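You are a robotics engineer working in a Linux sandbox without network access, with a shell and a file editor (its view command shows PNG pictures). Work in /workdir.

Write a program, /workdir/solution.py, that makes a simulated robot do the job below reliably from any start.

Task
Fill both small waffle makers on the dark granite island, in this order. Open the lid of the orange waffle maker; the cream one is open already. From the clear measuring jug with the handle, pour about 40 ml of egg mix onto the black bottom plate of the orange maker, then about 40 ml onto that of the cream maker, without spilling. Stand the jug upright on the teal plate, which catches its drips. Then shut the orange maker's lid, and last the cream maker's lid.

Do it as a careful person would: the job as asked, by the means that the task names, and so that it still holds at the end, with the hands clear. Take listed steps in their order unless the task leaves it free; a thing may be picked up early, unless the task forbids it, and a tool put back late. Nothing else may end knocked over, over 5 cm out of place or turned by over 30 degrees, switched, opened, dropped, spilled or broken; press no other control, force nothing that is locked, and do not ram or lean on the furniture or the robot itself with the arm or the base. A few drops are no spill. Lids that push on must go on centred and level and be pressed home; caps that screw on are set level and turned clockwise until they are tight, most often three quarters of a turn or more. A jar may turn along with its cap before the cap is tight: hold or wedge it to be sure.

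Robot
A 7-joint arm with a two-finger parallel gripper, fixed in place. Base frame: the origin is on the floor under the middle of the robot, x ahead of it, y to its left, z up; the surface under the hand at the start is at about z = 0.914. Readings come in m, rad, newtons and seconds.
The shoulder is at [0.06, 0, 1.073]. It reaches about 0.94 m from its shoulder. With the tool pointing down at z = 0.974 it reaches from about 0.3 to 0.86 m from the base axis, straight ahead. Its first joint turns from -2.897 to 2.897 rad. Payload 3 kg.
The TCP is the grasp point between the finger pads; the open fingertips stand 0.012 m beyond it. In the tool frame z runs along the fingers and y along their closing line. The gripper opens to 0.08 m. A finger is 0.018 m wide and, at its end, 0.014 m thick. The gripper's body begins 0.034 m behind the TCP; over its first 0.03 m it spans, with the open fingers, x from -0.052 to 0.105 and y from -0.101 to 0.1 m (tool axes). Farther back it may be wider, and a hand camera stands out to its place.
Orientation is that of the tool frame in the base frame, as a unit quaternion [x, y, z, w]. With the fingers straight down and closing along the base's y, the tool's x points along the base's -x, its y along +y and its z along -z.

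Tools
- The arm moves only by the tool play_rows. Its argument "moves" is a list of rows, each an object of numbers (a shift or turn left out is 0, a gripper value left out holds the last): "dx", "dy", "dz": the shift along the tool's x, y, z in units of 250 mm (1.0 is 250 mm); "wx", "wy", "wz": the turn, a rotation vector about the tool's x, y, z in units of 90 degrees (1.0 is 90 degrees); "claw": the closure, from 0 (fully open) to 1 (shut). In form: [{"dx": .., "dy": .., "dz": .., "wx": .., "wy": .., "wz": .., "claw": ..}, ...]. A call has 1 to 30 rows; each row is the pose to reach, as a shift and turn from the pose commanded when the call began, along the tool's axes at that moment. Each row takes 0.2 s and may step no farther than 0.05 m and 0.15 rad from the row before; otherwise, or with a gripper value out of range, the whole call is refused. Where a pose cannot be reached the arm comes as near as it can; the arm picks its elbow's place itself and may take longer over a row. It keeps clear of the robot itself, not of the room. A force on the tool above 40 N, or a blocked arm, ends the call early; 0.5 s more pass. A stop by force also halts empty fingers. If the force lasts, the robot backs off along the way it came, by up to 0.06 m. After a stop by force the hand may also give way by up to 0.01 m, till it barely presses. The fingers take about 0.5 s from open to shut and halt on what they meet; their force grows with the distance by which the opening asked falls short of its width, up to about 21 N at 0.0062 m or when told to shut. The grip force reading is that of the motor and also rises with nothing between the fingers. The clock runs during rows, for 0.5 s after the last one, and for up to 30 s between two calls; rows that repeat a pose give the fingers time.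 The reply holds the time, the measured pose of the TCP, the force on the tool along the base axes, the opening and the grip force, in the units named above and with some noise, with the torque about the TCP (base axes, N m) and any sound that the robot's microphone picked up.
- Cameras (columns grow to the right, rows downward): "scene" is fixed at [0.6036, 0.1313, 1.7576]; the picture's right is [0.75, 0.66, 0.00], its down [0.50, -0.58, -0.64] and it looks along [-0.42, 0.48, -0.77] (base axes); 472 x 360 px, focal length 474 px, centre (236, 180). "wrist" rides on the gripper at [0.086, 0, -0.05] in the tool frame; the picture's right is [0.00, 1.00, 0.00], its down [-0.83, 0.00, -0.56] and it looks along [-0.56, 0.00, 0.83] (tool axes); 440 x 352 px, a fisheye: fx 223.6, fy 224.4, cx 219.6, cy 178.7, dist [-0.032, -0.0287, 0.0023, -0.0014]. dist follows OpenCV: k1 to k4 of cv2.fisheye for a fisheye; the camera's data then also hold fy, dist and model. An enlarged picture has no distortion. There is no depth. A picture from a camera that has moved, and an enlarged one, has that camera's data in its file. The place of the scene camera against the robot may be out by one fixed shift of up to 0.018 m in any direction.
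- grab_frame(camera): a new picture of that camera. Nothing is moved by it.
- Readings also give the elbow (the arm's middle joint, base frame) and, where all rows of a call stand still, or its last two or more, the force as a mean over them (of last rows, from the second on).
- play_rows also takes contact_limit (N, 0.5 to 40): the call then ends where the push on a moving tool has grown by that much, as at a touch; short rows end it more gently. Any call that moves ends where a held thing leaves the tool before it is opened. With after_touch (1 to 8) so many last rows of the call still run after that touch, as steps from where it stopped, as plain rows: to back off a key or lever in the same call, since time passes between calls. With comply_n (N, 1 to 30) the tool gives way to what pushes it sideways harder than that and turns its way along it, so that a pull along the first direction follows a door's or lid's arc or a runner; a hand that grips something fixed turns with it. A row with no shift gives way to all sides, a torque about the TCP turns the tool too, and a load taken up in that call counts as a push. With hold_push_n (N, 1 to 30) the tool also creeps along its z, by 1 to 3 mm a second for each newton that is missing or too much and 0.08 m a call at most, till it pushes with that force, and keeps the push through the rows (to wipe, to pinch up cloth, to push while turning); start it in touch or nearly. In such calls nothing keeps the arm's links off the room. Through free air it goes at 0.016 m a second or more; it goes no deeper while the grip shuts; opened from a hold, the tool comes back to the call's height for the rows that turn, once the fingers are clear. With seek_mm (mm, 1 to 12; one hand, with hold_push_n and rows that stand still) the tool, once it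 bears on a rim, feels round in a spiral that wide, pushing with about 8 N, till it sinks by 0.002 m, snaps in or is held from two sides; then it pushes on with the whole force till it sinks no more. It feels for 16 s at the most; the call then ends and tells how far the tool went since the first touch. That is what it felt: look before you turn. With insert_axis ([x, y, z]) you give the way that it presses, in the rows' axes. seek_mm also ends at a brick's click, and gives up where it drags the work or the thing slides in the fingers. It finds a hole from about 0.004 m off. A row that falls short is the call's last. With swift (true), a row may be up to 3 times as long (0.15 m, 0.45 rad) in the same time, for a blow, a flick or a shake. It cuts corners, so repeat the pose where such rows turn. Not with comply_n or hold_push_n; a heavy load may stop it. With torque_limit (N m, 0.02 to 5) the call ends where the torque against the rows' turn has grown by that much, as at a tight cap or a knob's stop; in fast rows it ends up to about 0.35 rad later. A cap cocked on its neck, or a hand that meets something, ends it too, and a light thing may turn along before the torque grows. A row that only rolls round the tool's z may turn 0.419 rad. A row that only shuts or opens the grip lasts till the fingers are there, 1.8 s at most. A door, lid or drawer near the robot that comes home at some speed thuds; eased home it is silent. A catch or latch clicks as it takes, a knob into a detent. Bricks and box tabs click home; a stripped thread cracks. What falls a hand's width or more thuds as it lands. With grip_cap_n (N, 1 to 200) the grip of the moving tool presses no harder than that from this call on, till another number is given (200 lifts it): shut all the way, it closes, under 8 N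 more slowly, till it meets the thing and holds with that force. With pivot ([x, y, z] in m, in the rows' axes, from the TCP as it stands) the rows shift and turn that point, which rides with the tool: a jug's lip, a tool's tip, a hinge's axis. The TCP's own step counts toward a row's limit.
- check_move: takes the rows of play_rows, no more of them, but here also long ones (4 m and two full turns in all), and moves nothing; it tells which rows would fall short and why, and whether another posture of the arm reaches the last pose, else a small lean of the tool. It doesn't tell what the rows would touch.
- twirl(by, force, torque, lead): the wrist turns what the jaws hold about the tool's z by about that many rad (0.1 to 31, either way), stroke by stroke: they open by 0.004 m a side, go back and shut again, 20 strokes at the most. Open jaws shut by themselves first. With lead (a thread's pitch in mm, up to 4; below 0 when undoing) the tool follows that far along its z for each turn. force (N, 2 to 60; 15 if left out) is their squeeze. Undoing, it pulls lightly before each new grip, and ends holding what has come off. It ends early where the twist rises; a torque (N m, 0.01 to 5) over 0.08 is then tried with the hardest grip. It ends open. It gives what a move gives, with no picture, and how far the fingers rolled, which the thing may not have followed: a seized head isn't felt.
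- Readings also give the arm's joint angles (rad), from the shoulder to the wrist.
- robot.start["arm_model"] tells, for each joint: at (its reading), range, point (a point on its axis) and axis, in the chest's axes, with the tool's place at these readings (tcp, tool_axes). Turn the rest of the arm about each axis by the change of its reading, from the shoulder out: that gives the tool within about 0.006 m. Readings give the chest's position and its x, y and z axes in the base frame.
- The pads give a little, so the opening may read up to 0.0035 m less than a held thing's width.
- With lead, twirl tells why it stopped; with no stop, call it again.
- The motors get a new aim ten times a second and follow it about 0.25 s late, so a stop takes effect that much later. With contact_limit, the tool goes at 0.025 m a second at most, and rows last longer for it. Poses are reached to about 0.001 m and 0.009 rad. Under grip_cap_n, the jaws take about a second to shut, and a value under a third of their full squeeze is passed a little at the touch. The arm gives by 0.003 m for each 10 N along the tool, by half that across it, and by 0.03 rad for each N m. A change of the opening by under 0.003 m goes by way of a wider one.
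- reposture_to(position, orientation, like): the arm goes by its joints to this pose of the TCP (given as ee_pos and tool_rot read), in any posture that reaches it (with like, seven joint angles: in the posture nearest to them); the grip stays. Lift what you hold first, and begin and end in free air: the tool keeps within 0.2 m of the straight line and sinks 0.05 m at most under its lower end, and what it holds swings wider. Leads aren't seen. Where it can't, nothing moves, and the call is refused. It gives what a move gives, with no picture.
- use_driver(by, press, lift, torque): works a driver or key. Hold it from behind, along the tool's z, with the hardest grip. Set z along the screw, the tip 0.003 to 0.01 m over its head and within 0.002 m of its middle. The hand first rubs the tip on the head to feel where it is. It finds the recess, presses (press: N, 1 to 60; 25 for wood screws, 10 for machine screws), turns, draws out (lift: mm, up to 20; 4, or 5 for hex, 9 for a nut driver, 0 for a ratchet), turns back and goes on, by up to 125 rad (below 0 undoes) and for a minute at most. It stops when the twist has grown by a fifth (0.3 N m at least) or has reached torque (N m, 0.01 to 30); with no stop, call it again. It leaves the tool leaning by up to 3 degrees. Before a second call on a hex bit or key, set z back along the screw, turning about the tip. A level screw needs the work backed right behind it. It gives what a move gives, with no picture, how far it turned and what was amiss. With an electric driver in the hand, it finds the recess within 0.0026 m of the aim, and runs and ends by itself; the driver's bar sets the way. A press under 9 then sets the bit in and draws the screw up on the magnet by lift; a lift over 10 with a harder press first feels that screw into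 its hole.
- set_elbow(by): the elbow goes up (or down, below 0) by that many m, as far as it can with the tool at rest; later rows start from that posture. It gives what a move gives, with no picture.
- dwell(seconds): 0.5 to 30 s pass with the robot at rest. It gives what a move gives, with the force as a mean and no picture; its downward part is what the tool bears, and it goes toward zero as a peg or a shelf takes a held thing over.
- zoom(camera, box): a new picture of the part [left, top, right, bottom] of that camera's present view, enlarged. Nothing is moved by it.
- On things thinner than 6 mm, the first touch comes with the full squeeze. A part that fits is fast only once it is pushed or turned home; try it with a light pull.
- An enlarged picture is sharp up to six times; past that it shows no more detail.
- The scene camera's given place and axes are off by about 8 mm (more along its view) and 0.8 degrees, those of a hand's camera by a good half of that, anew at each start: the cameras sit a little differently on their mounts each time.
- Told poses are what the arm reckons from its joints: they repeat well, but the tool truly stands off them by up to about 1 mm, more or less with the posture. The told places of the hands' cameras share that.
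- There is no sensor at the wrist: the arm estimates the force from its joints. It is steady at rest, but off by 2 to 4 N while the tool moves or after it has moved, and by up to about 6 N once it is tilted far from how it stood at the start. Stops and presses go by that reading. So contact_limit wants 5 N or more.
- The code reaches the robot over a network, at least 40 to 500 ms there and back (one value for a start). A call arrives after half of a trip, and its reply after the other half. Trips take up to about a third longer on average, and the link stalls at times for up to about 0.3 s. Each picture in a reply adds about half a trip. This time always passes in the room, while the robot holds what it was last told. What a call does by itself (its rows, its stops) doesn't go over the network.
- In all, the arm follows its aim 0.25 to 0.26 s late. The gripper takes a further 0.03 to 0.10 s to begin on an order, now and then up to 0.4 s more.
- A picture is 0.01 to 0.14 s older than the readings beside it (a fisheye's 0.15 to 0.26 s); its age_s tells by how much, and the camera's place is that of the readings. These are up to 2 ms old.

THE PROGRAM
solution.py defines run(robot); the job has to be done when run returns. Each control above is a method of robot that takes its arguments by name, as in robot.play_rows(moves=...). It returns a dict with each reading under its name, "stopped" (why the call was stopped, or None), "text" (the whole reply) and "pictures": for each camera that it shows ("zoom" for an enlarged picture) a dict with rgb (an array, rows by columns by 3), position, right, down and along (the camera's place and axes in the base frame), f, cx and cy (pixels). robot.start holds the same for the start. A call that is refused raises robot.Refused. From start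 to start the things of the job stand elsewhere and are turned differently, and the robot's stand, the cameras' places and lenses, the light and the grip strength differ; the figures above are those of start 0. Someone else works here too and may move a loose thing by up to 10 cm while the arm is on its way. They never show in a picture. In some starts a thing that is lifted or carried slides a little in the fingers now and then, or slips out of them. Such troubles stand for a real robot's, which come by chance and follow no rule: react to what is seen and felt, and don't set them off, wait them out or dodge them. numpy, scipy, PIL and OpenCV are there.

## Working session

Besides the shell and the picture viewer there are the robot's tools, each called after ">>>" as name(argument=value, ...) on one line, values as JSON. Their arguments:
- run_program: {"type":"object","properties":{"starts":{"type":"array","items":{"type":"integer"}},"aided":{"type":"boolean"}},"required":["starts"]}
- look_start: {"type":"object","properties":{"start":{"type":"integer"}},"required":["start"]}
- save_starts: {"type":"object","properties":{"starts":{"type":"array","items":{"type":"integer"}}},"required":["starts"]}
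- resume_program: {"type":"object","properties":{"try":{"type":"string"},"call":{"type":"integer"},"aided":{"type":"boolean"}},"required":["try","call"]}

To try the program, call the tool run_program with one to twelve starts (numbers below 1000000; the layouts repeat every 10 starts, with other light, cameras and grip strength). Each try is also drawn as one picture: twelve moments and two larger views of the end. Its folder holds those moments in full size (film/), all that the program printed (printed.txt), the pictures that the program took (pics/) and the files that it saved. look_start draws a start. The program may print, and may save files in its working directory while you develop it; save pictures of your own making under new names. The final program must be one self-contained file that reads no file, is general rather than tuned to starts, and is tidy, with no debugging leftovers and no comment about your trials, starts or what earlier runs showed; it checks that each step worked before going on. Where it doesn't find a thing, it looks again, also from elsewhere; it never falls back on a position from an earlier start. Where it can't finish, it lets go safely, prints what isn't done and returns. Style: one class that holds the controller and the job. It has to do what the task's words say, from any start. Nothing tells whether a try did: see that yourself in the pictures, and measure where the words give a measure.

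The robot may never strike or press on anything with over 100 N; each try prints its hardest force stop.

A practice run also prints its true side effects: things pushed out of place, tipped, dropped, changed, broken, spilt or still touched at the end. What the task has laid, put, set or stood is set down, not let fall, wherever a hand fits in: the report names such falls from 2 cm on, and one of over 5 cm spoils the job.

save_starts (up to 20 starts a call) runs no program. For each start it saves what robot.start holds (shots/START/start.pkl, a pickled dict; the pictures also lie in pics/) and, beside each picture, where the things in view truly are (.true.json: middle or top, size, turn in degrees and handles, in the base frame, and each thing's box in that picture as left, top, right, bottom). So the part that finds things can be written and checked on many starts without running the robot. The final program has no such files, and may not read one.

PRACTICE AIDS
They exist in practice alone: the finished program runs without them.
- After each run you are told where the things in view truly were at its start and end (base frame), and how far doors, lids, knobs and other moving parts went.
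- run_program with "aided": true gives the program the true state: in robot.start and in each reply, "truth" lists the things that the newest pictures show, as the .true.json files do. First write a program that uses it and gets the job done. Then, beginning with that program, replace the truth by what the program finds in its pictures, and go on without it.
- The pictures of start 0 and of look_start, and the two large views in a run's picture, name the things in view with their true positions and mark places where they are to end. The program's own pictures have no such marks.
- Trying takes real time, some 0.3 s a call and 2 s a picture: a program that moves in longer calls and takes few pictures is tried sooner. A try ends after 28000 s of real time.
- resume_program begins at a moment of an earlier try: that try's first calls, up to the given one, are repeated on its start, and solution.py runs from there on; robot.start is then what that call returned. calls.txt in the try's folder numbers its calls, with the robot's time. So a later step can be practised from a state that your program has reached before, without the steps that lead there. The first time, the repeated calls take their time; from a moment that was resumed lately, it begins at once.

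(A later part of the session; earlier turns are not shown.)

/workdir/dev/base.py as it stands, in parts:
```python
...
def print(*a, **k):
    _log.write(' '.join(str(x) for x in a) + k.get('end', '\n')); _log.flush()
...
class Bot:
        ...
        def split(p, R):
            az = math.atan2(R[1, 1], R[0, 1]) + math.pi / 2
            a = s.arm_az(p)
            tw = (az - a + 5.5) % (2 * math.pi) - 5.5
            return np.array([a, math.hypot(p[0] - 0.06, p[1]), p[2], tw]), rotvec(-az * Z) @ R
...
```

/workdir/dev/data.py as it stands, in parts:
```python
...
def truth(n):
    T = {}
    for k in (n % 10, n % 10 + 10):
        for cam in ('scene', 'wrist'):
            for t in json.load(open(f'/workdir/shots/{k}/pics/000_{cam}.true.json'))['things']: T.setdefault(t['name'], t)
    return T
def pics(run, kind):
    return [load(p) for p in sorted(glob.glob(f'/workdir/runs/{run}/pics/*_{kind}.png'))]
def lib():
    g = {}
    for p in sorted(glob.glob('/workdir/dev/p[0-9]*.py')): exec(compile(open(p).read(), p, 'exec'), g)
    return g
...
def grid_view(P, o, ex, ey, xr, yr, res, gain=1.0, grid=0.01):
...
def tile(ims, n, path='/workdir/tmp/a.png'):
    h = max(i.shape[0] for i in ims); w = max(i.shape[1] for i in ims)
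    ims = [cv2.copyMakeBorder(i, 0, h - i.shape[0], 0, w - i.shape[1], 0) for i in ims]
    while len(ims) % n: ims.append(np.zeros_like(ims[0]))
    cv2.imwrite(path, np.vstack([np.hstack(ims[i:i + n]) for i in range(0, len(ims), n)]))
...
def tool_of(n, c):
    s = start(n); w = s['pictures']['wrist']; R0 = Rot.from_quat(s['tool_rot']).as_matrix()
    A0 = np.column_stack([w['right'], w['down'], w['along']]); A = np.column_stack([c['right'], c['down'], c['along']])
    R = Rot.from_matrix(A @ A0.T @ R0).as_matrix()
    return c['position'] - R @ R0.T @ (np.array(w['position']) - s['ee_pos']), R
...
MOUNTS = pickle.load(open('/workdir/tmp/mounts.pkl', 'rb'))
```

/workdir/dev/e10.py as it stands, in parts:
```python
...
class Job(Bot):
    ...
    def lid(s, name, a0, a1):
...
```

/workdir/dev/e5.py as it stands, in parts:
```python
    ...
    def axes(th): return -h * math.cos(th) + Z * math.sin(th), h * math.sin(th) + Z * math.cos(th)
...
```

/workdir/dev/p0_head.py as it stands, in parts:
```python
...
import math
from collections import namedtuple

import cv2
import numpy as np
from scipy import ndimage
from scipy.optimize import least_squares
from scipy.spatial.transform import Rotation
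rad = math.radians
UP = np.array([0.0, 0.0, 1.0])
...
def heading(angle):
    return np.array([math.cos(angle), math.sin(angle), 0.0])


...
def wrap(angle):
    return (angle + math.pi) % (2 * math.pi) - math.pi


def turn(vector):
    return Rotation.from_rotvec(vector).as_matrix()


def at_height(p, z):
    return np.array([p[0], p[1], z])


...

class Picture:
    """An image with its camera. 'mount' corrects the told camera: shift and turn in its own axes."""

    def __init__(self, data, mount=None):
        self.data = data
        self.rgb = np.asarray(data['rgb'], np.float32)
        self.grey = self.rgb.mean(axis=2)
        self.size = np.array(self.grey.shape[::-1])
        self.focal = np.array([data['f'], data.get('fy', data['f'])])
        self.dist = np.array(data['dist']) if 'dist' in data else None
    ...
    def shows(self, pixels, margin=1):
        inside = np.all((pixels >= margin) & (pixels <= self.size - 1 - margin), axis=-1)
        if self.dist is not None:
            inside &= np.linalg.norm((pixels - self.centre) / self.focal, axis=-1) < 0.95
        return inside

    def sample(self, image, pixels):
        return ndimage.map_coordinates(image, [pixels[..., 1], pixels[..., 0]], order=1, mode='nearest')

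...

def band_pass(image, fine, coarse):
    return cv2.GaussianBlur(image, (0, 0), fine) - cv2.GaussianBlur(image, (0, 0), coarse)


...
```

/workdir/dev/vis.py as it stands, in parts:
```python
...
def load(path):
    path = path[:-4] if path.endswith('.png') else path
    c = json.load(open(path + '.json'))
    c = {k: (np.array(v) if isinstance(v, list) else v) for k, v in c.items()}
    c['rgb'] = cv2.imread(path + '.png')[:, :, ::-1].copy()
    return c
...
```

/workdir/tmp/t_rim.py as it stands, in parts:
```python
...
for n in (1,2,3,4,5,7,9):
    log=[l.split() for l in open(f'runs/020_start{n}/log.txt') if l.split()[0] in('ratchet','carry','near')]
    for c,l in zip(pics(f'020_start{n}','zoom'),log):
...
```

View /workdir/tmp/a.png

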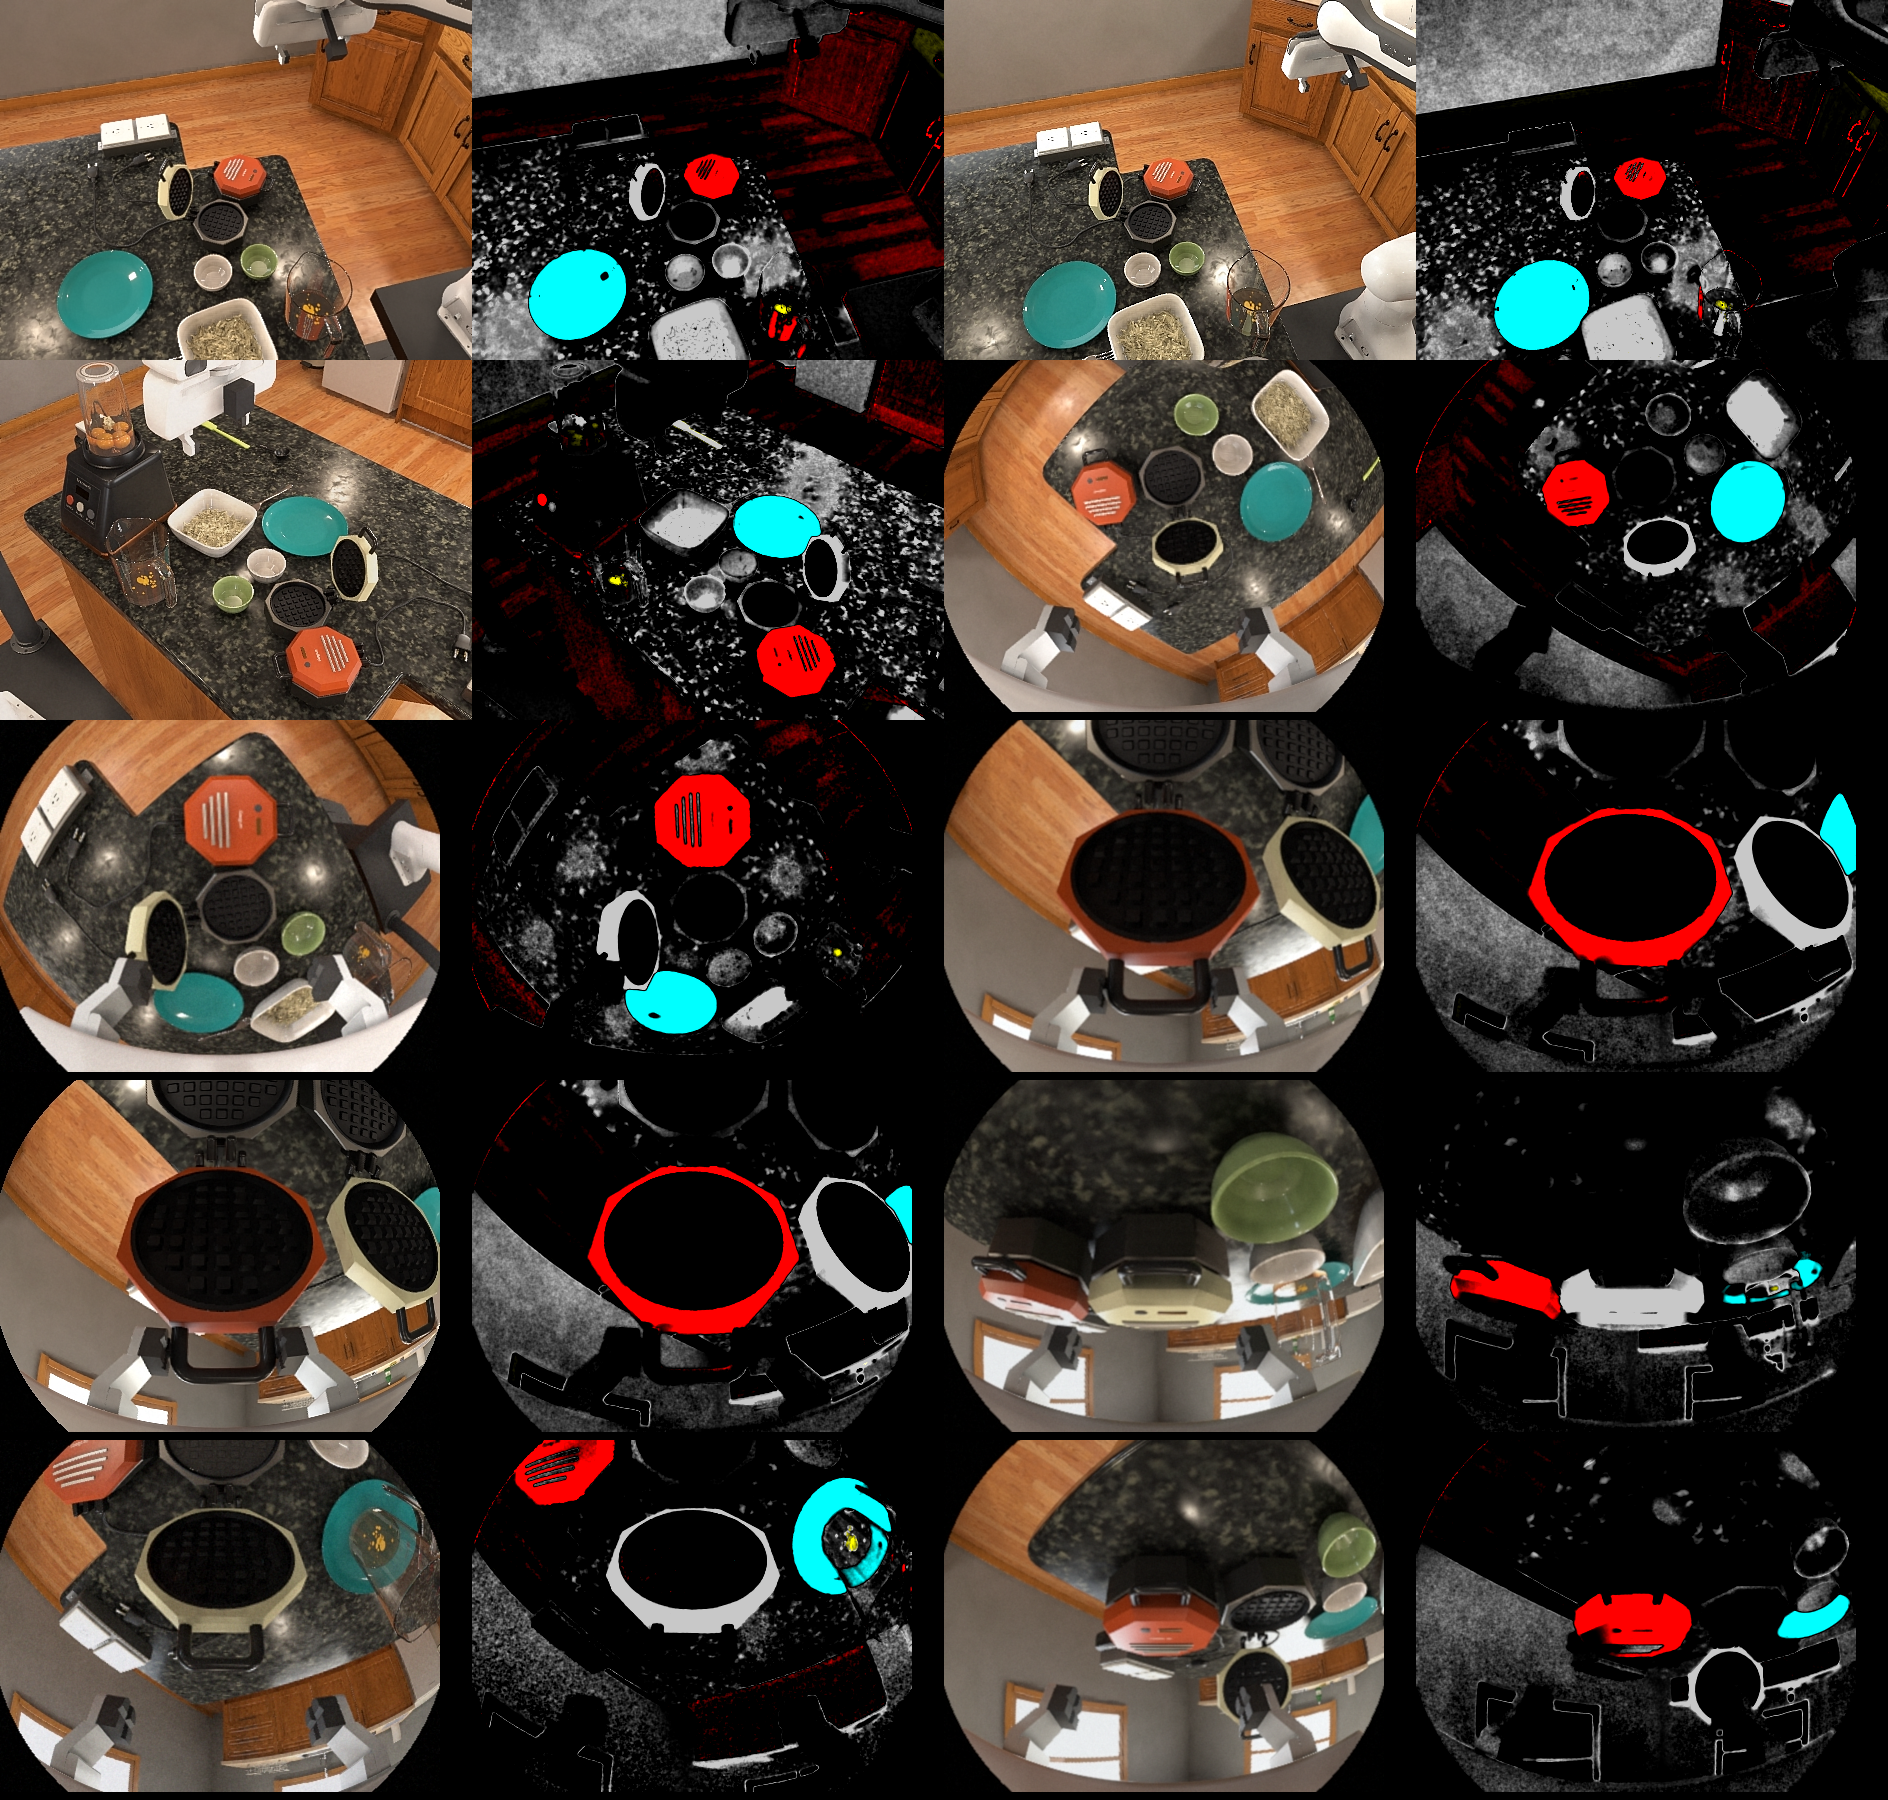

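```bash
cd /workdir; python3 - <<'E'
s=open('dev/p0_head.py').read()
s=s.replace("from collections import namedtuple\n","from collections import namedtuple\nfrom functools import cached_property\n")
s=s.replace("import least_squares","import least_squares, minimize")
s=s.replace('''class Picture:
''','''def ramp(value, zero, one):
    return np.clip((value - zero) / (one - zero), 0, 1)


def smooth(image, sigma):
    return cv2.GaussianBlur(image, (0, 0), sigma)


def climb(score, start, steps):
    """The local maximum of score near start, and its value."""
    start, steps, n = np.asarray(start), np.asarray(steps), len(start)
    best = minimize(lambda u: -score(start + u * steps), np.zeros(n), method='Nelder-Mead',
                    options=dict(initial_simplex=np.eye(n + 1, n, -1), xatol=0.02, fatol=1e-4))
    return start + best.x * steps, -best.fun


class Picture:
''')
s=s.replace("cv2.GaussianBlur(image, (0, 0), fine) - cv2.GaussianBlur(image, (0, 0), coarse)","smooth(image, fine) - smooth(image, coarse)")
s=s.replace('''

def band_pass''','''
    def read(self, image, points):
        """The image's values at these points of the room, nan where they are out of view."""
        pixels = self.pixels(points)
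        return np.where(self.shows(pixels), self.sample(image, pixels), np.nan)

    @cached_property
    def colours(self):
        """How much each pixel looks like each colour of the job, from 0 to 1."""
        r, g, b = smooth(self.rgb, 0.6).transpose(2, 0, 1)
        full = np.maximum(r, g) + 25
        warm, yellow = (r - g) / full, (g - b) / full
        return dict(orange=ramp(warm - yellow, 0.14, 0.26) * ramp(warm, 0.15, 0.3),
                    cream=ramp(g, 50, 90) * ramp(yellow, 0.06, 0.12) * ramp(warm, 0.2, 0.14) * ramp(warm, -0.06, 0),
                    teal=ramp((np.minimum(g, 1.2 * b) - r) / full, 0.12, 0.3),
                    yolk=ramp(yellow, 0.28, 0.4) * ramp(warm, 0.02, 0.1) * ramp(g / full, 0.5, 0.58))

    @cached_property
    def shade(self):
        return np.log(smooth(self.grey, 0.7) + 15)

    def grain(self, blur):
        """The direction of lines and edges at each pixel, whatever their contrast, as a doubled angle."""
        rows, cols = np.gradient(self.shade)
        slope = cols + 1j * rows
        field = -slope ** 2 / (np.abs(slope) ** 2 + 0.04 ** 2)
        return smooth(field.real, blur), smooth(field.imag, blur)

    def follows(self, grain, curve):
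        """How well lines in the picture run along a closed curve: about 0 by chance, 1 at best."""
        pixels = self.pixels(curve)
        way = np.roll(pixels, -1, axis=-2) - np.roll(pixels, 1, axis=-2)
        angle = 2 * np.arctan2(way[..., 1], way[..., 0])
        along = self.sample(grain[0], pixels) * np.cos(angle) + self.sample(grain[1], pixels) * np.sin(angle)
        return np.mean(along * self.shows(pixels), axis=-1)

    def spots(self, image, middle, half, high, low, count):
        """Places on the level of 'middle' where the image is high in one ring round them and low in another."""
        step = 0.0025
        plan, seen, places = self.plan(image, middle, half, step)
        ticks = np.arange(-round(max(*high, *low) / step), round(max(*high, *low) / step) + 1) * step
        radius = np.hypot(*np.meshgrid(ticks, ticks))
        rings = [(radius >= inner) & (radius <= outer) for inner, outer in (high, low)]
        response = cv2.filter2D(plan * seen, -1, rings[0] / rings[0].sum() - rings[1] / rings[1].sum())
        below = np.linalg.norm(places - self.eye, axis=-1) < 2.5 * (self.eye[2] - middle[2])
        tops = seen & below & (response > 0.01) & (response == ndimage.maximum_filter(response, 15))
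        order = np.argsort(-response[tops])[:count]
        return list(zip(places[tops][order], response[tops][order]))


def band_pass''')
open('dev/p0_head.py','w').write(s)
E
cat > dev/p1_makers.py <<'E'


# A waffle maker: 'middle' is the centre of its bottom plate's edge, 'front' the bearing of its handle.
Maker = namedtuple('Maker', 'middle front')
MAKER_TOP, HINGE_BACK = 0.966, 0.074
PLATE_EDGE, PLATE_EDGE_Z, PLATE_WALL = 0.053, 0.964, 0.0497
SHUT, OPEN = 0.0, rad(102)
LID_RINGS = [(0.0580, 0.002), (0.0595, 0.019), (0.052, 0.029)]


def circle(middle, radius, angles=np.radians(np.arange(0, 360, 4))):
    return middle + np.stack([radius * np.cos(angles), radius * np.sin(angles), 0 * angles], axis=-1)


def octagon(middle, apothem, front, per_side=9):
    angles = (np.arange(8 * per_side) / per_side - 0.5) * math.pi / 4
    return circle(middle, apothem / np.cos((angles + math.pi / 8) % (math.pi / 4) - math.pi / 8), angles + front)


def on_lid(maker, angle, points):
    """Where points of the lid stand at this opening; they are given from the middle of the shut maker, x ahead."""
    swung = (np.asarray(points) + [HINGE_BACK, 0, 0]) @ turn([0, -angle, 0]).T - [HINGE_BACK, 0, 0]
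    return at_height(maker.middle, MAKER_TOP) + swung @ turn(maker.front * UP).T


def lid_outline(picture, colour, maker, angle):
    """How well the outline of the lid at this opening bounds its colour in the picture: 0 to 1."""
    corners = on_lid(maker, angle, np.concatenate([octagon(z * UP, apothem, 0, 1) for apothem, z in LID_RINGS]))
    sight = corners.mean(axis=0) - picture.eye
    rays = corners - picture.eye
    flat = rays * (sight @ sight) / (rays @ sight)[:, None]
    hull = flat[cv2.convexHull((flat @ np.linalg.svd(sight[None])[2][1:].T).astype(np.float32), returnPoints=False)[:, 0]]
    sides = np.roll(hull, -1, axis=0) - hull
    lengths = np.linalg.norm(sides, axis=1)
    outward = np.cross(sides, sight)
    outward *= (np.sign(np.sum(outward * (hull - sight), axis=1)) / np.linalg.norm(outward, axis=1))[:, None]
    edge = picture.eye + hull + np.linspace(0.1, 0.9, 6)[:, None, None] * sides
    image = picture.colours[colour]
    step = np.mean([picture.read(image, edge - gap * outward) - picture.read(image, edge + gap * outward)
                    for gap in (0.0005, 0.0012, 0.002, 0.003)], axis=0)
    return np.nan_to_num(step).mean(axis=0) @ lengths / lengths.sum()


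def fit_lid(picture, colour, maker, angle):
    """The maker's place near the given one by its lid's outline, and how well that fits."""
    def moved(v):
        return Maker(at_height(v, PLATE_EDGE_Z), v[2])

    best, score = climb(lambda v: lid_outline(picture, colour, moved(v), angle),
                        [*maker.middle[:2], maker.front], [0.002, 0.002, 0.04])
    return moved(best), score


def find_shut_maker(picture, colour, near, within):
    """A shut maker seen from above; the white vents on its lid lie toward the hinge."""
    image = picture.colours[colour]
    for spot, _ in picture.spots(image, at_height(near, 0.99), within, (0, 0.055), (0.07, 0.085), 2):
        maker, score = max((fit_lid(picture, colour, Maker(spot, front), SHUT) for front in (0, rad(15), rad(30))),
                           key=lambda fit: fit[1])
        if score > 0.5:
            fronts = maker.front + np.arange(8) * math.pi / 4
            vents = [[x, y, 0.030] for x in np.arange(-0.036, -0.004, 0.001) for y in np.arange(-0.03, 0.031, 0.005)]
            paint = [np.nanmean(picture.read(image, on_lid(Maker(maker.middle, f), SHUT, vents))) for f in fronts]
            return Maker(maker.middle, wrap(fronts[np.argmin(paint)]))
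    return None


def step_across(picture, inner, outer, limit=0.5):
    """How much lighter the picture is along one curve than along another."""
    step = picture.read(picture.shade, outer) - picture.read(picture.shade, inner)
    return np.mean(np.clip(np.nan_to_num(step), -limit, limit))


def fit_plate_edge(picture, near):
    """The middle of a black waffle plate, by its edge against the grey base, and the contrast of that edge."""
    middle = near
    for gap in (0.002, 0.0007):
        def contrast(v):
            centre = at_height(v, PLATE_EDGE_Z)
            return step_across(picture, circle(centre, PLATE_EDGE - gap), circle(centre, PLATE_EDGE + gap))

        middle, score = climb(contrast, middle[:2], [gap, gap])
    return at_height(middle, PLATE_EDGE_Z), score


def find_open_maker(picture, colour, near, within):
    """An open maker seen from above: a black plate in a grey octagon, with a lid of this colour standing behind."""
    image = np.minimum(picture.shade, math.log(150))
    grain = picture.grain(1.2)
    for spot, _ in picture.spots(image, at_height(near, PLATE_EDGE_Z), within, (0.054, 0.058), (0.044, 0.052), 6):
        middle, contrast = fit_plate_edge(picture, spot)
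        if contrast < 0.12:
            continue
        turns = np.radians(np.arange(0, 45, 0.25))
        side = turns[np.argmax([picture.follows(grain, octagon(middle, 0.0575, t)) for t in turns])]
        makers = [Maker(middle, wrap(side + k * math.pi / 4)) for k in range(8)]
        maker = max(makers, key=lambda m: lid_outline(picture, colour, m, OPEN))
        if lid_outline(picture, colour, maker, OPEN) > 0.2:
            return maker
    return None
E
cat > tmp/t_lid.py <<'E'
import sys; sys.path.insert(0,'dev')
from data import *
L=lib(); globals().update({k:v for k,v in L.items() if k[0]!='_'})
def true_maker(n,name):
    T=truth(n); lid=T[name+' waffle maker lid']; ax=lid['axis']; f=math.atan2(ax[0],-ax[1]); f=math.radians(T[name+' waffle maker']['yaw'])
    return Maker(at_height(np.array(lid['pivot'])+0.074*heading(f),0.964),f)
def err(a,b): return None if a is None else np.r_[(a.middle-b.middle)[:2]@turn(b.front*UP)[:2,:2]*1e3,math.degrees(wrap(a.front-b.front))].round(1)
if __name__=='__main__':
  items=[]
  for n in (1,2,3,4,5,7,9):
    W=pics(f'020_start{n}','wrist'); o,c=true_maker(n,'orange'),true_maker(n,'cream')
    for k,col,m,a in((2,'orange',o,0),(4,'orange',o,OPEN),(4,'cream',c,OPEN),(-3,'cream',c,OPEN),(-1,'cream',c,0),(1,'cream',c,OPEN)): items.append((n,k,Picture(W[k],MOUNTS[n]),col,m,a))
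    Z=pics(f'009_start{n}','zoom'); items+= [(n,'z0',Picture(Z[0],MOUNTS[n]),'orange',o,0),(n,'z2',Picture(Z[2],MOUNTS[n]),'orange',o,0)]
  ms=[it[4] for it in items]
  for rep in range(2):
    ms=[fit_lid(it[2],it[3],m,it[5])[0] for it,m in zip(items,ms)]
    def f(v):
        L['LID_RINGS'][:]=[tuple(x) for x in v.reshape(3,2)]
        return np.mean([lid_outline(it[2],it[3],m,it[5]) for it,m in zip(items,ms)])
    v,s=climb(f,np.array(L['LID_RINGS']).ravel(),np.full(6,0.0007)); f(v); print(v,s)
  for it,m in zip(items,ms): print(it[0],it[1],it[3],err(m,it[4]),round(lid_outline(it[2],it[3],m,it[5]),2),round(lid_outline(it[2],it[3],it[4],it[5]),2),end=' | ' if it[1] not in(-3,'z2') else '\n')
E
time python3 tmp/t_lid.py
```

```text
[0.0586 0.0023 0.0597 0.0202 0.0498 0.0303] 0.6314390533623955
[0.0588 0.0023 0.0597 0.0204 0.0498 0.0303] 0.6407808207168173
1 2 orange [ 2.7 -0.6  2.4] 0.47 0.39 | 1 4 orange [ 0.9 -1.6  0.3] 0.68 0.43 | 1 4 cream [2.8 1.3 0.7] 0.47 0.26 | 1 -3 cream [2.5 2.2 1.3] 0.56 0.31
1 -1 cream [5.  0.3 1.4] 0.36 0.25 | 1 1 cream [  6.8 -12.2  -4.8] 0.26 0.08 | 1 z0 orange [ 0.8 -0.4 -0.1] 0.94 0.85 | 1 z2 orange [ 0.7 -0.7 -0.3] 0.93 0.8
2 2 orange [2.9 0.2 2.3] 0.48 0.41 | 2 4 orange [ 1.5 -0.6  0.1] 0.78 0.65 | 2 4 cream [2.1 3.6 1.6] 0.53 0.35 | 2 -3 cream [2.3 1.9 1.1] 0.6 0.34
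2 -1 cream [ 3.1 -0.2  2.2] 0.46 0.4 | 2 1 cream [ 4.3 12.9  5.8] 0.32 0.16 | 2 z0 orange [ 0.7 -0.7  0.1] 0.93 0.83 | 2 z2 orange [ 1.1 -0.1 -0.1] 0.94 0.77
3 2 orange [2.  0.3 2. ] 0.49 0.45 | 3 4 orange [ 1.2 -0.6 -0.5] 0.81 0.7 | 3 4 cream [1.5 1.3 0.9] 0.59 0.43 | 3 -3 cream [1.8 0.2 0.3] 0.68 0.4
3 -1 cream [ 2.9  0.1 -1.1] 0.5 0.4 | 3 1 cream [2.8 8.2 3. ] 0.35 0.2 | 3 z0 orange [ 0.6 -0.1 -0.3] 0.95 0.89 | 3 z2 orange [ 0.9 -0.  -0.3] 0.95 0.83
4 2 orange [ 0.5 -0.1 -2. ] 0.48 0.48 | 4 4 orange [-0. -3. -1.] 0.8 0.72 | 4 4 cream [0.4 0.7 1.2] 0.48 0.36 | 4 -3 cream [ 0.4 -1.3 -0.1] 0.68 0.58
4 -1 cream [ 0.1 -0.8  0.8] 0.51 0.49 | 4 1 cream [2.1 3.3 1.7] 0.41 0.38 | 4 z0 orange [-0.9 -1.2  0.1] 0.95 0.71 | 4 z2 orange [-0.4 -1.2 -0.1] 0.96 0.75
5 2 orange [3.3 0.4 2.3] 0.47 0.4 | 5 4 orange [ 0.7 -0.9 -0.9] 0.75 0.64 | 5 4 cream [1.4 1.3 0.7] 0.54 0.43 | 5 -3 cream [ 2.  -0.6 -0. ] 0.77 0.42
5 -1 cream [ 2.8 -1.2  5.1] 0.44 0.35 | 5 1 cream [4.8 8.3 3.2] 0.38 0.24 | 5 z0 orange [ 0.6 -0.3  0.3] 0.95 0.88 | 5 z2 orange [ 0.9 -0.3 -0.1] 0.95 0.82
7 2 orange [ 0.8 -0.5 -0.4] 0.54 0.53 | 7 4 orange [ 0.5 -2.3 -1.1] 0.79 0.77 | 7 4 cream [0.5 1.5 1.1] 0.56 0.5 | 7 -3 cream [1.1 2.1 1.2] 0.58 0.51
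7 -1 cream [ 0.2 -1.6  0.4] 0.48 0.39 | 7 1 cream [ 3.1 10.6  4.7] 0.36 0.23 | 7 z0 orange [ 0.9 -1.2  0.2] 0.95 0.69 | 7 z2 orange [ 1.6 -1.6 -0.2] 0.95 0.56
9 2 orange [2.4 0.1 1.6] 0.46 0.41 | 9 4 orange [ 0.9 -1.4 -0.9] 0.71 0.65 | 9 4 cream [1.6 0.2 0.3] 0.56 0.41 | 9 -3 cream [ 1.3 -0.9 -0. ] 0.74 0.52
9 -1 cream [ 2.9 -0.3  1.5] 0.35 0.28 | 9 1 cream [3.3 8.1 3.5] 0.43 0.32 | 9 z0 orange [-0.1 -0.9  0. ] 0.95 0.84 | 9 z2 orange [ 0.4 -0.2 -0.2] 0.92 0.9
real	0m22.230s
user	0m21.407s
sys	0m0.510s
```

```bash
cd /workdir; sed -i 's/^LID_RINGS = .*/LID_RINGS = [(0.0588, 0.002), (0.0597, 0.020), (0.050, 0.030)]/' dev/p1_makers.py
cat > dev/p2_jug.py <<'E'


PLATE_RADIUS, PLATE_RIM, PLATE_FLOOR = 0.0995, 0.934, 0.920


def find_plate(picture, near, within):
    """The middle of the teal plate, which may be partly hidden."""
    image = picture.colours['teal']
    for spot, strength in picture.spots(image, at_height(near, PLATE_RIM), within, (0.05, 0.095), (0.105, 0.12), 1):
        def bounded(v):
            centre = at_height(v, PLATE_RIM)
            return np.mean([np.nan_to_num(picture.read(image, circle(centre, PLATE_RADIUS - gap))
                                          - picture.read(image, circle(centre, PLATE_RADIUS + gap)))
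                            for gap in (0.001, 0.0025, 0.005, 0.008)])

        middle, score = climb(bounded, spot[:2], [0.004, 0.004])
        if strength > 0.3 and score > 0.3:
            return at_height(middle, PLATE_FLOOR)
    return None


# The jug's own axes: from the middle of its foot, x toward the handle and z up.
Jug = namedtuple('Jug', 'foot handle')
PINCH, LIP, TOE = np.array([0.091, 0, 0.118]), np.array([-0.069, 0, 0.144]), np.array([-0.049, 0, 0])
RIM_RADIUS, HANDLE_WIDTH = 0.058, 0.022
_round = np.radians(np.arange(-180, 180, 3))
RIM = circle(LIP[2] * UP, RIM_RADIUS + 0.012 * np.exp(-(_round / 0.3) ** 2), _round + math.pi)


def yolk_spots(picture, near, within, floor):
    """Where the yellow specks of the egg mix may lie in a jug that stands at the height 'floor'."""
    spots = picture.spots(picture.colours['yolk'], at_height(near, floor + 0.024), within, (0, 0.022), (0.04, 0.06), 3)
    return [at_height(spot, floor) for spot, _ in spots]


def find_jug(picture, near, within):
    """An upright jug within a few centimetres of 'near', by its rim; the spout tells how it is turned."""
    def rim(x, y, handle):
        return np.stack(np.broadcast_arrays(x, y, near[2]), axis=-1)[..., None, :] + RIM @ turn(handle * UP).T

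    coarse, fine = picture.grain(2.5), picture.grain(1.3)
    xs, ys = (near[k] + ticks.ravel() for k, ticks in enumerate(np.meshgrid(*[np.arange(-within, within, 0.002)] * 2)))
    centres = np.column_stack([xs, ys, np.full(len(xs), near[2] + LIP[2])])
    roundness = picture.follows(coarse, circle(centres[:, None], RIM_RADIUS))
    xs, ys = (v[np.argsort(-roundness)[:25]] for v in (xs, ys))
    starts = []
    for handle in np.radians(np.arange(0, 360, 6)):
        scores = picture.follows(coarse, rim(xs, ys, handle))
        starts.append((scores.max(), [xs[scores.argmax()], ys[scores.argmax()], handle]))
    best, score = max((climb(lambda v: picture.follows(fine, rim(*v)), start, [0.001, 0.001, 0.05])
                       for _, start in sorted(starts, reverse=True)[:6]), key=lambda fit: fit[1])
    return (Jug(at_height(best, near[2]), wrap(best[2])) if score > 0.3 else None), score


class Hold(namedtuple('Hold', 'swing out up')):
    """The jug in the fingers: how far it has swung down from upright under a plumb hand, and the pinch on it."""

    def in_tool(self, points):
        c, s = math.cos(self.swing), math.sin(self.swing)
        return (points - [self.out, 0, self.up]) @ np.array([[-c, 0, -s], [0, 1, 0], [s, 0, -c]])


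def find_hold(picture, position, axes, expected, swing_range):
    """The hold near the expected one whose rim the picture shows, or None."""
    def rim(hold):
        return position + Hold(*hold).in_tool(RIM) @ axes.T

    coarse, fine = picture.grain(3.5), picture.grain(1.6)
    slides = np.arange(-0.012, 0.0121, 0.002)
    holds = [(expected.swing + swing, expected.out + out, expected.up + up)
             for swing in np.arange(*swing_range, rad(1.5)) for out in slides for up in slides]
    scores = picture.follows(coarse, np.array([rim(hold)[::2] for hold in holds]))
    best, score = max((climb(lambda v: picture.follows(fine, rim(v)), holds[k], [0.015, 0.001, 0.001])
                       for k in np.argsort(-scores)[:5]), key=lambda fit: fit[1])
    return (Hold(*best) if score > 0.3 else None), score
E
cat > tmp/t_find.py <<'E'
import sys; sys.path.insert(0,'tmp')
from t_lid import *
t0=time.time()
for n in (0,1,2,3,4,5,7,8,9):
    o,c=true_maker(n,'orange'),true_maker(n,'cream'); T=truth(n); pl=np.array(T['side plate']['centre']); j=T['measuring jug']; yaw=rad(j['yaw']); jf=at_height(np.array(j['centre'])-0.0145*heading(yaw),COUNTER)
    W=[Picture(x,MOUNTS[n]) for x in pics(f'009_start{n}','wrist')]; Z=[Picture(x,MOUNTS[n]) for x in pics(f'009_start{n}','zoom')]; S=Picture(pics(f'009_start{n}','scene')[0])
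    print(n,'orange',*[err(find_shut_maker(P,'orange',np.array([.3,.3,0]),.7),o) for P in (S,W[1],W[2],W[3],Z[0],Z[2])])
    print(n,'cream ',*[err(find_open_maker(P,'cream',o.middle,.35),c) for P in (S,W[1],W[2],W[3],Z[1],Z[3])])
    print(n,'plate ',*[(lambda p:None if p is None else ((p-pl)[:2]*1e3).round())(find_plate(P,o.middle,.6)) for P in (S,W[1],W[2],W[3],Z[4])])
    print(n,'yolk  ',*[[((p-jf)[:2]*1e3).round().tolist() for p in yolk_spots(P,np.array([.3,.3,0]),.7,COUNTER)] for P in (S,W[2],W[3],W[4])])
    r=[find_jug(P,jf+[.008,-.006,0],.03) for P in (W[4],Z[5],Z[6])]
    print(n,'jug   ',*[(None if a is None else np.r_[(a.foot-jf)[:2]*1e3,math.degrees(wrap(a.handle-yaw))].round(1),round(s,2)) for a,s in r])
print(time.time()-t0)
E
python3 tmp/t_find.py | sed 's/array//g; s/np.float..//g'
```

```text
0 orange [-4.5 -5.5  0.5] [ 0.6 -0.3 -1. ] [ 0.4 -0.1  0.3] [ 0.  -0.4  0.1] [ 0.3 -0.5 -0.1] [ 0.8 -0.4 -0.2]
0 cream  None [ 1.  -0.6  0.5] [ 1.  -0.9 -0. ] [ 1.  -0.4 -0.3] [ 0.9 -1.  -0.3] None
0 plate  [-7. 14.] [ 2. -2.] [-4.  1.] [ 2. -2.] [ 2. -2.]
0 yolk   [[-6.0, 8.0], [-449.0, 221.0]] [[1.0, 8.0]] [[-1.0, 1.0]] [[-4.0, 1.0], [-379.0, 158.0], [-401.0, 246.0]]
0 jug    (([2.3, 0.1, 4.4]), (0.31)) (([ 0.7, -0.5, -1. ]), (0.59)) (([-0.9,  1. ,  0.5]), (0.52))
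1 orange None None [ 0.2 -0.2  0.6] [-0.2 -0.   0.5] [ 0.7 -0.3 -0.1] [ 0.7 -0.7 -0.3]
1 cream  [-17.   -1.3   0.7] None [ 1.8  0.  -0.3] [ 1.6 -0.7  0.7] None None
1 plate  [16. 14.] [-3. -5.] [-5.  2.] [-2. -4.] [-0. -2.]
1 yolk   [[9.0, 9.0], [-193.0, 576.0]] [[-1.0, 6.0]] [[2.0, 6.0], [-358.0, -491.0], [-296.0, -554.0]] [[-3.0, 1.0], [-196.0, 381.0], [-151.0, 461.0]]
1 jug    (None, (0.27)) (([-1.3, -0.9,  0.7]), (0.5)) (([-1.5,  1. , -2.3]), (0.45))
2 orange None [ 1.1 -1.8 -1.2] [0.6 0.  0.7] [ 0.2 -0.3  0.5] [ 0.6 -0.6  0.1] [ 1.1 -0.1 -0.1]
2 cream  [-28.3 -17.3   0.7] [ 1.7 -0.2 -0.5] [ 1.7 -0.4 -0.8] [ 1.4 -0.6  0.3] [ 1.1 -1.3 -0.5] None
2 plate  [-6. 49.] [ 2. -6.] [-6.  1.] [ 1. -5.] [ 1. -3.]
2 yolk   [[-5.0, 25.0], [-462.0, 245.0], [-332.0, 523.0]] [[-2.0, 0.0]] [[-2.0, 0.0], [215.0, -625.0]] [[-2.0, 0.0], [-470.0, 182.0], [-445.0, 95.0]]
2 jug    (([  -1.4,   -2.4, -117.6]), (0.34)) (([ 0. , -1.4,  1.1]), (0.57)) (([-0.3, -0.8,  3.4]), (0.48))
3 orange [-10.5  -8.5  -1.3] [ 0.9 -0.1 -0.9] [0.3 0.2 0.6] [-0.2  0.8  0.2] [ 0.5 -0.1 -0.6] [ 0.9 -0.  -0.3]
3 cream  [-10.9  -8.7   1. ] [ 1.1 -0.3 -0. ] [ 1.2 -0.3 -0. ] [ 0.8  0.  -0. ] [ 1.1 -1.  -0.5] None
3 plate  [-7. 14.] [ 2. -4.] [-4.  0.] [ 1. -3.] [ 2. -2.]
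3 yolk   [[0.0, 8.0], [743.0, -755.0], [843.0, -802.0]] [[-2.0, -0.0]] [[-5.0, 8.0], [190.0, -645.0], [210.0, -572.0]] [[-412.0, 122.0], [-5.0, 3.0], [-470.0, 130.0]]
3 jug    (None, (0.27)) (([ 0.9, -2. ,  0.5]), (0.55)) (([-0.8, -0.6,  0.2]), (0.54))
4 orange None [-0.7 -1.2  0.4] [-0.8 -0.8  0.5] [-0.9 -0.7  0.5] [-0.9 -1.1  0. ] [-0.4 -1.2 -0.1]
4 cream  [  3.2 -42.1   0.3] [ 0.3 -1.1 -0.3] [ 0.3 -1.4  0.7] [ 0.3 -0.8 -0.5] [ 0.2 -2.1 -1. ] None
4 plate  [-55.  33.] [ 2. -1.] [-5.  3.] [ 1. -1.] [ 1. -2.]
4 yolk   [[-48.0, 14.0], [500.0, -49.0], [530.0, 51.0]] [[-5.0, 9.0]] [[-8.0, 4.0]] [[-3.0, 1.0], [-393.0, 131.0], [-415.0, 219.0]]
4 jug    (None, (0.23)) (([-0.4,  0.6, -0.4]), (0.55)) (([-2.5,  0.4,  0. ]), (0.48))
5 orange [ -1.3 -13.9   0.7] [ 0.5 -0.6  1. ] [ 0.5 -0.   0.1] [ 0.3  0.1 -0.3] [ 0.5 -0.2 -0.3] [ 0.9 -0.3 -0.1]
5 cream  [ -5.6 -13.1  -1. ] [ 1.5  0.1 -0.3] [ 1.4  0.3 -0.5] [ 1.5 -0.1 -0.5] [ 1.1 -0.6 -0.8] None
5 plate  [-2. 16.] [ 4. -4.] [-5. -1.] [ 2. -4.] [ 1. -2.]
5 yolk   [[11.0, 9.0], [-157.0, 142.0]] [[-2.0, -1.0]] [[-4.0, 2.0], [196.0, -566.0], [116.0, -571.0]] [[-2.0, -1.0], [-397.0, 149.0], [-419.0, 242.0]]
5 jug    (None, (0.26)) (([ 0.4, -0. , -0.9]), (0.52)) (([-0.9, -1.7,  1.2]), (0.5))
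7 orange [15.3  7.4  0.8] [ 0.4 -1.4 -0.3] [ 1.1 -1.2  0.5] [ 1.1 -0.5 -0.1] [ 0.9 -1.2  0.3] [ 1.6 -1.6 -0.2]
7 cream  [15.5  6.5  0.3] [ 0.9 -1.  -0.5] [ 1.3 -1.3 -0.3] [ 1.2 -0.9 -0. ] [ 0.9 -2.  -0.8] None
7 plate  [-14. -13.] [-2. -4.] [-2.  5.] [-3. -3.] [-2. -3.]
7 yolk   [[-12.0, -11.0]] [[-2.0, 4.0]] [[-2.0, -1.0]] [[-2.0, 4.0], [-192.0, 379.0], [-150.0, 459.0]]
7 jug    (([-1.2,  0.1,  5.4]), (0.37)) (([-1. , -0.3,  0.2]), (0.56)) (([-2.4,  1.6, -0.2]), (0.48))
8 orange [23.6  2.3  2.3] [-0.5 -0.4  0.2] [-0.4  0.5  0.1] [-0.8  0.4  1.4] [-0.5 -0.1  0. ] [-0.   0.3  0.1]
8 cream  [25.8  1.3 -0.5] [ 0.1  0.1 -1. ] [ 0.5  0.3 -0.8] [ 0.   0.3 -0.3] [-0.1 -0.7 -1. ] None
8 plate  [ -7. -30.] [ 4. -2.] [-3.  1.] [ 3. -2.] [1. 1.]
8 yolk   [[-8.0, -19.0], [-403.0, 254.0], [-408.0, 329.0]] [[2.0, -6.0]] [[2.0, -1.0], [267.0, -569.0]] [[4.0, -1.0], [-406.0, 129.0], [-168.0, -744.0]]
8 jug    (([  -0.5,   -2. , -139.7]), (0.31)) (([ 0.1, -0.4, -0.3]), (0.57)) (([-0.6, -0.1,  0.7]), (0.54))
9 orange [9.1 7.2 0.2] [-0.3 -0.6 -0.6] [-0.1 -0.   0.3] [-0.1 -0.1  0.8] [-0.1 -0.8  0. ] [ 0.4 -0.2 -0.2]
9 cream  [ 8.7  3.6 -1. ] [ 0.8 -0.5 -0. ] [ 0.9 -0.1 -0.3] [ 0.8 -0.1 -0. ] [ 0.1 -1.1 -0.8] None
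9 plate  [-2. -3.] [ 3. -2.] [-3. -1.] [ 2. -2.] [ 2. -3.]
9 yolk   [[2.0, -14.0], [-260.0, 466.0]] [[-0.0, 9.0]] [[5.0, -4.0], [140.0, -586.0], [217.0, -591.0]] [[5.0, -1.0], [-372.0, 109.0], [-398.0, 202.0]]
9 jug    (([-1.1,  1. ,  0.5]), (0.31)) (([ 0.1,  0.7, -0.1]), (0.52)) (([-1. , -0.2, -3.4]), (0.49))
22.49273157119751
```

```bash
cd /workdir; cat > tmp/t_hold.py <<'E'
import sys; sys.path.insert(0,'tmp')
from t_lid import *
t0=time.time()
for n in (1,2,3,4,5,7,9):
    log=[l.split() for l in open(f'runs/020_start{n}/log.txt') if l.split()[0] in('ratchet','carry','near')]
    out=[]
    for c,l in zip(pics(f'020_start{n}','zoom'),log):
        P=Picture(c,MOUNTS[n]); p,R=tool_of(n,c); v=np.array([math.radians(float(l[6])),float(l[8]),float(l[9])])
        h,s=find_hold(P,p,R,Hold(rad(65),0.091,0.121),(rad(-25),rad(30)))
        out.append((None if h is None else ((np.array(h)-v)*[57.3,1e3,1e3]).round(1).tolist(),round(float(s),2),None if h is None else ((h.in_tool(LIP)-Hold(*v).in_tool(LIP))*1e3).round().tolist()[::2]))
    print(n,*out)
print(time.time()-t0)
for n in (2,5):
    log=[l.split() for l in open(f'runs/020_start{n}/log.txt') if 'pinch' in l]
    for c,l in zip(pics(f'020_start{n}','wrist')[6:],log):
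        k=l.index('phi'); P=Picture(c,MOUNTS[n]); p,R=tool_of(n,c); v=np.array([math.radians(float(l[k+1])),float(l[k+3]),float(l[k+4])])
        h,s=find_hold(P,p,R,Hold(v[0]+.1,0.091,0.121),(rad(-15),rad(15)))
        print(l[0],l[k+1],(None if h is None else ((np.array(h)-v)*[57.3,1e3,1e3]).round(1).tolist(),round(float(s),2)),end='|')
    print()
E
python3 tmp/t_hold.py
python3 - <<'E'
import sys; sys.path.insert(0,'/workdir/tmp')
import os; os.chdir('/workdir')
from t_lid import *
for run in ('014_start0','022_start5','023_start5'):
    print(run,[(f[-12:-9]) for f in sorted(glob.glob(f'runs/{run}/pics/*_zoom.png'))])
print(open('runs/022_start5/log.txt').read(),open('runs/023_start5/log.txt').read())
E
```

```text
1 ([-1.8, -1.9, 1.0], 0.61, [2.0, -4.0]) ([0.1, -0.5, -2.9], 0.6, [2.0, -1.0]) ([-1.7, -0.7, 1.9], 0.56, [2.0, -2.0]) ([-1.7, -1.2, 1.2], 0.6, [2.0, -3.0])
2 ([-0.0, 0.3, -1.0], 0.68, [1.0, -0.0]) ([-0.5, -0.9, -1.7], 0.58, [2.0, -2.0]) ([-0.7, 0.7, 0.1], 0.54, [2.0, -0.0]) ([-1.1, -1.9, -0.8], 0.6, [3.0, -3.0])
3 ([0.2, 0.4, -1.8], 0.68, [1.0, 0.0]) ([-0.3, -1.0, -1.6], 0.66, [2.0, -2.0]) ([-0.9, -0.1, 0.7], 0.56, [2.0, -1.0]) ([0.0, -0.9, -2.2], 0.58, [2.0, -1.0])
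4 ([-0.6, -1.6, 0.3], 0.61, [1.0, -2.0]) ([0.0, -2.5, -0.2], 0.55, [-1.0, -2.0]) ([-0.6, -2.4, 0.8], 0.5, [0.0, -3.0]) ([-1.0, -1.6, 1.6], 0.53, [0.0, -2.0])
5 ([-0.0, -0.2, -0.9], 0.61, [1.0, -0.0]) ([0.6, -0.8, -2.5], 0.56, [1.0, -1.0]) ([-0.4, -0.8, 0.3], 0.51, [1.0, -1.0]) ([-0.6, -0.3, 1.0], 0.56, [1.0, -1.0])
7 ([-0.4, -1.9, 0.5], 0.65, [-0.0, -2.0]) ([0.3, -2.8, -1.8], 0.62, [0.0, -3.0]) ([-0.7, -1.4, 0.4], 0.5, [1.0, -2.0]) ([-0.9, -1.4, 0.3], 0.59, [2.0, -2.0])
9 ([0.2, -0.7, -1.1], 0.64, [0.0, -1.0]) ([-0.3, -1.3, -0.5], 0.56, [1.0, -2.0]) ([-0.7, -1.5, -0.2], 0.5, [2.0, -2.0]) ([-1.0, -1.0, 0.3], 0.56, [2.0, -2.0])
4.793431520462036
shut -0.1 (None, 0.28)|lift 20.9 ([-11.2, -3.4, 15.6], 0.33)|hub 23.2 ([-7.0, -1.1, 9.2], 0.37)|turned 23.2 ([-9.3, -2.2, 12.8], 0.38)|45 54.9 ([-1.2, -0.8, -0.4], 0.56)|ratchet 71.7 ([-1.3, -0.0, 1.3], 0.61)|carry 73.2 ([-0.1, -1.8, -3.1], 0.44)|above 72.9 ([-1.3, -0.4, -0.0], 0.53)|near 70.7 ([-1.3, -0.2, 0.8], 0.44)|after 70.8 ([-1.2, 0.4, 0.4], 0.51)|above 70.7 ([-2.4, 1.2, 3.3], 0.53)|near 71.1 ([-1.9, -1.1, 1.1], 0.45)|after 71.0 ([-2.4, 1.0, 3.6], 0.51)|to 70.9 ([-1.1, -1.4, 0.6], 0.38)|over 70.9 ([-1.9, 0.4, 3.2], 0.48)|toe 73.0 ([-1.5, -0.1, 0.7], 0.5)|down 28.1 ([-0.3, 0.4, -0.4], 0.38)|
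shut 0.1 (None, 0.27)|lift 28.1 ([2.9, 1.7, -5.3], 0.35)|hub 29.1 ([0.8, -0.1, -3.4], 0.37)|turned 28.8 ([1.6, 0.9, -4.0], 0.37)|45 68.1 ([-2.8, -1.0, 2.0], 0.54)|ratchet 80.3 ([0.1, -0.2, -1.3], 0.49)|carry 80.2 ([0.5, -1.2, -2.5], 0.49)|above 80.1 ([-0.5, -0.3, 0.0], 0.55)|near 80.2 ([-0.6, -0.7, 0.3], 0.41)|after 79.9 ([-0.6, 0.1, 0.2], 0.51)|above 80.0 ([-1.4, 1.4, 2.9], 0.53)|near 80.1 ([-1.2, 0.5, 2.0], 0.46)|after 80.8 ([-2.2, 0.4, 3.5], 0.48)|to 80.1 ([-1.2, 1.0, 3.4], 0.41)|over 80.8 ([-1.5, 0.5, 3.4], 0.37)|toe 80.0 ([-2.0, 3.2, 4.8], 0.36)|down 37.0 ([-2.2, 0.6, 4.4], 0.32)|
014_start0 ['069', '070', '075', '076', '080', '081', '086', '087', '092', '093', '097', '098', '103', '104', '109', '110', '114', '115', '131', '132', '136', '137', '142', '143', '147', '148', '153', '154', '158', '159', '164', '165']
022_start5 ['076', '080', '083', '086', '089', '092', '095', '098', '101', '104', '107', '110', '112', '115', '118']
023_start5 ['076', '080', '083', '086', '089', '092', '095', '098', '100', '103', '107']
start t 81.2 tilt 50 phi 80.1 pinch 0.0904 0.1233 0.0001 gap 0.022 32.6 [ 1.2 -0.7 -0.2  2.5 -0.5  0.9 -2.4]
orange 68 68.11 87.0
orange 69 69.0 98.3
orange 70 70.09 109.6
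orange 71 70.96 121.0
orange 72 71.77 132.3
 start t 81.2 tilt 50 phi 80.1 pinch 0.0904 0.1233 0.0001 gap 0.022 32.6 [ 1.2 -0.7 -0.2  2.5 -0.5  0.9 -2.4]
orange 69 69.23 87.1
orange 70 70.12 98.4
orange 70.9 70.63 109.7
```

```bash
cd /workdir; cat > tmp/t_wet.py <<'E'
import sys; sys.path.insert(0,'tmp')
from t_lid import *
ims=[]
for run,n in (('022_start5',5),('014_start0',0)):
    fs=sorted(glob.glob(f'runs/{run}/pics/*_zoom.png'))
    for f in fs:
        c=load(f)
        if c['position'][2]>1.5: continue
        P=Picture(c,MOUNTS[n]); k=int(f[-12:-9]); m=true_maker(n,'orange' if k<125 else 'cream')
        mid,s=fit_plate_edge(P,m.middle); az=m.front+math.pi-0.4
        im=grid_view(P,at_height(mid,0.958),heading(az-math.pi/2),heading(az),(-.06,.06),(-.06,.06),0.0005,gain=2.2,grid=0)
        cv2.putText(im,f'{k} {s:.2f}',(2,12),0,0.45,(0,255,255),1); ims.append(im)
tile(ims,8)
E
python3 tmp/t_wet.py
```

```text
(no output)
```

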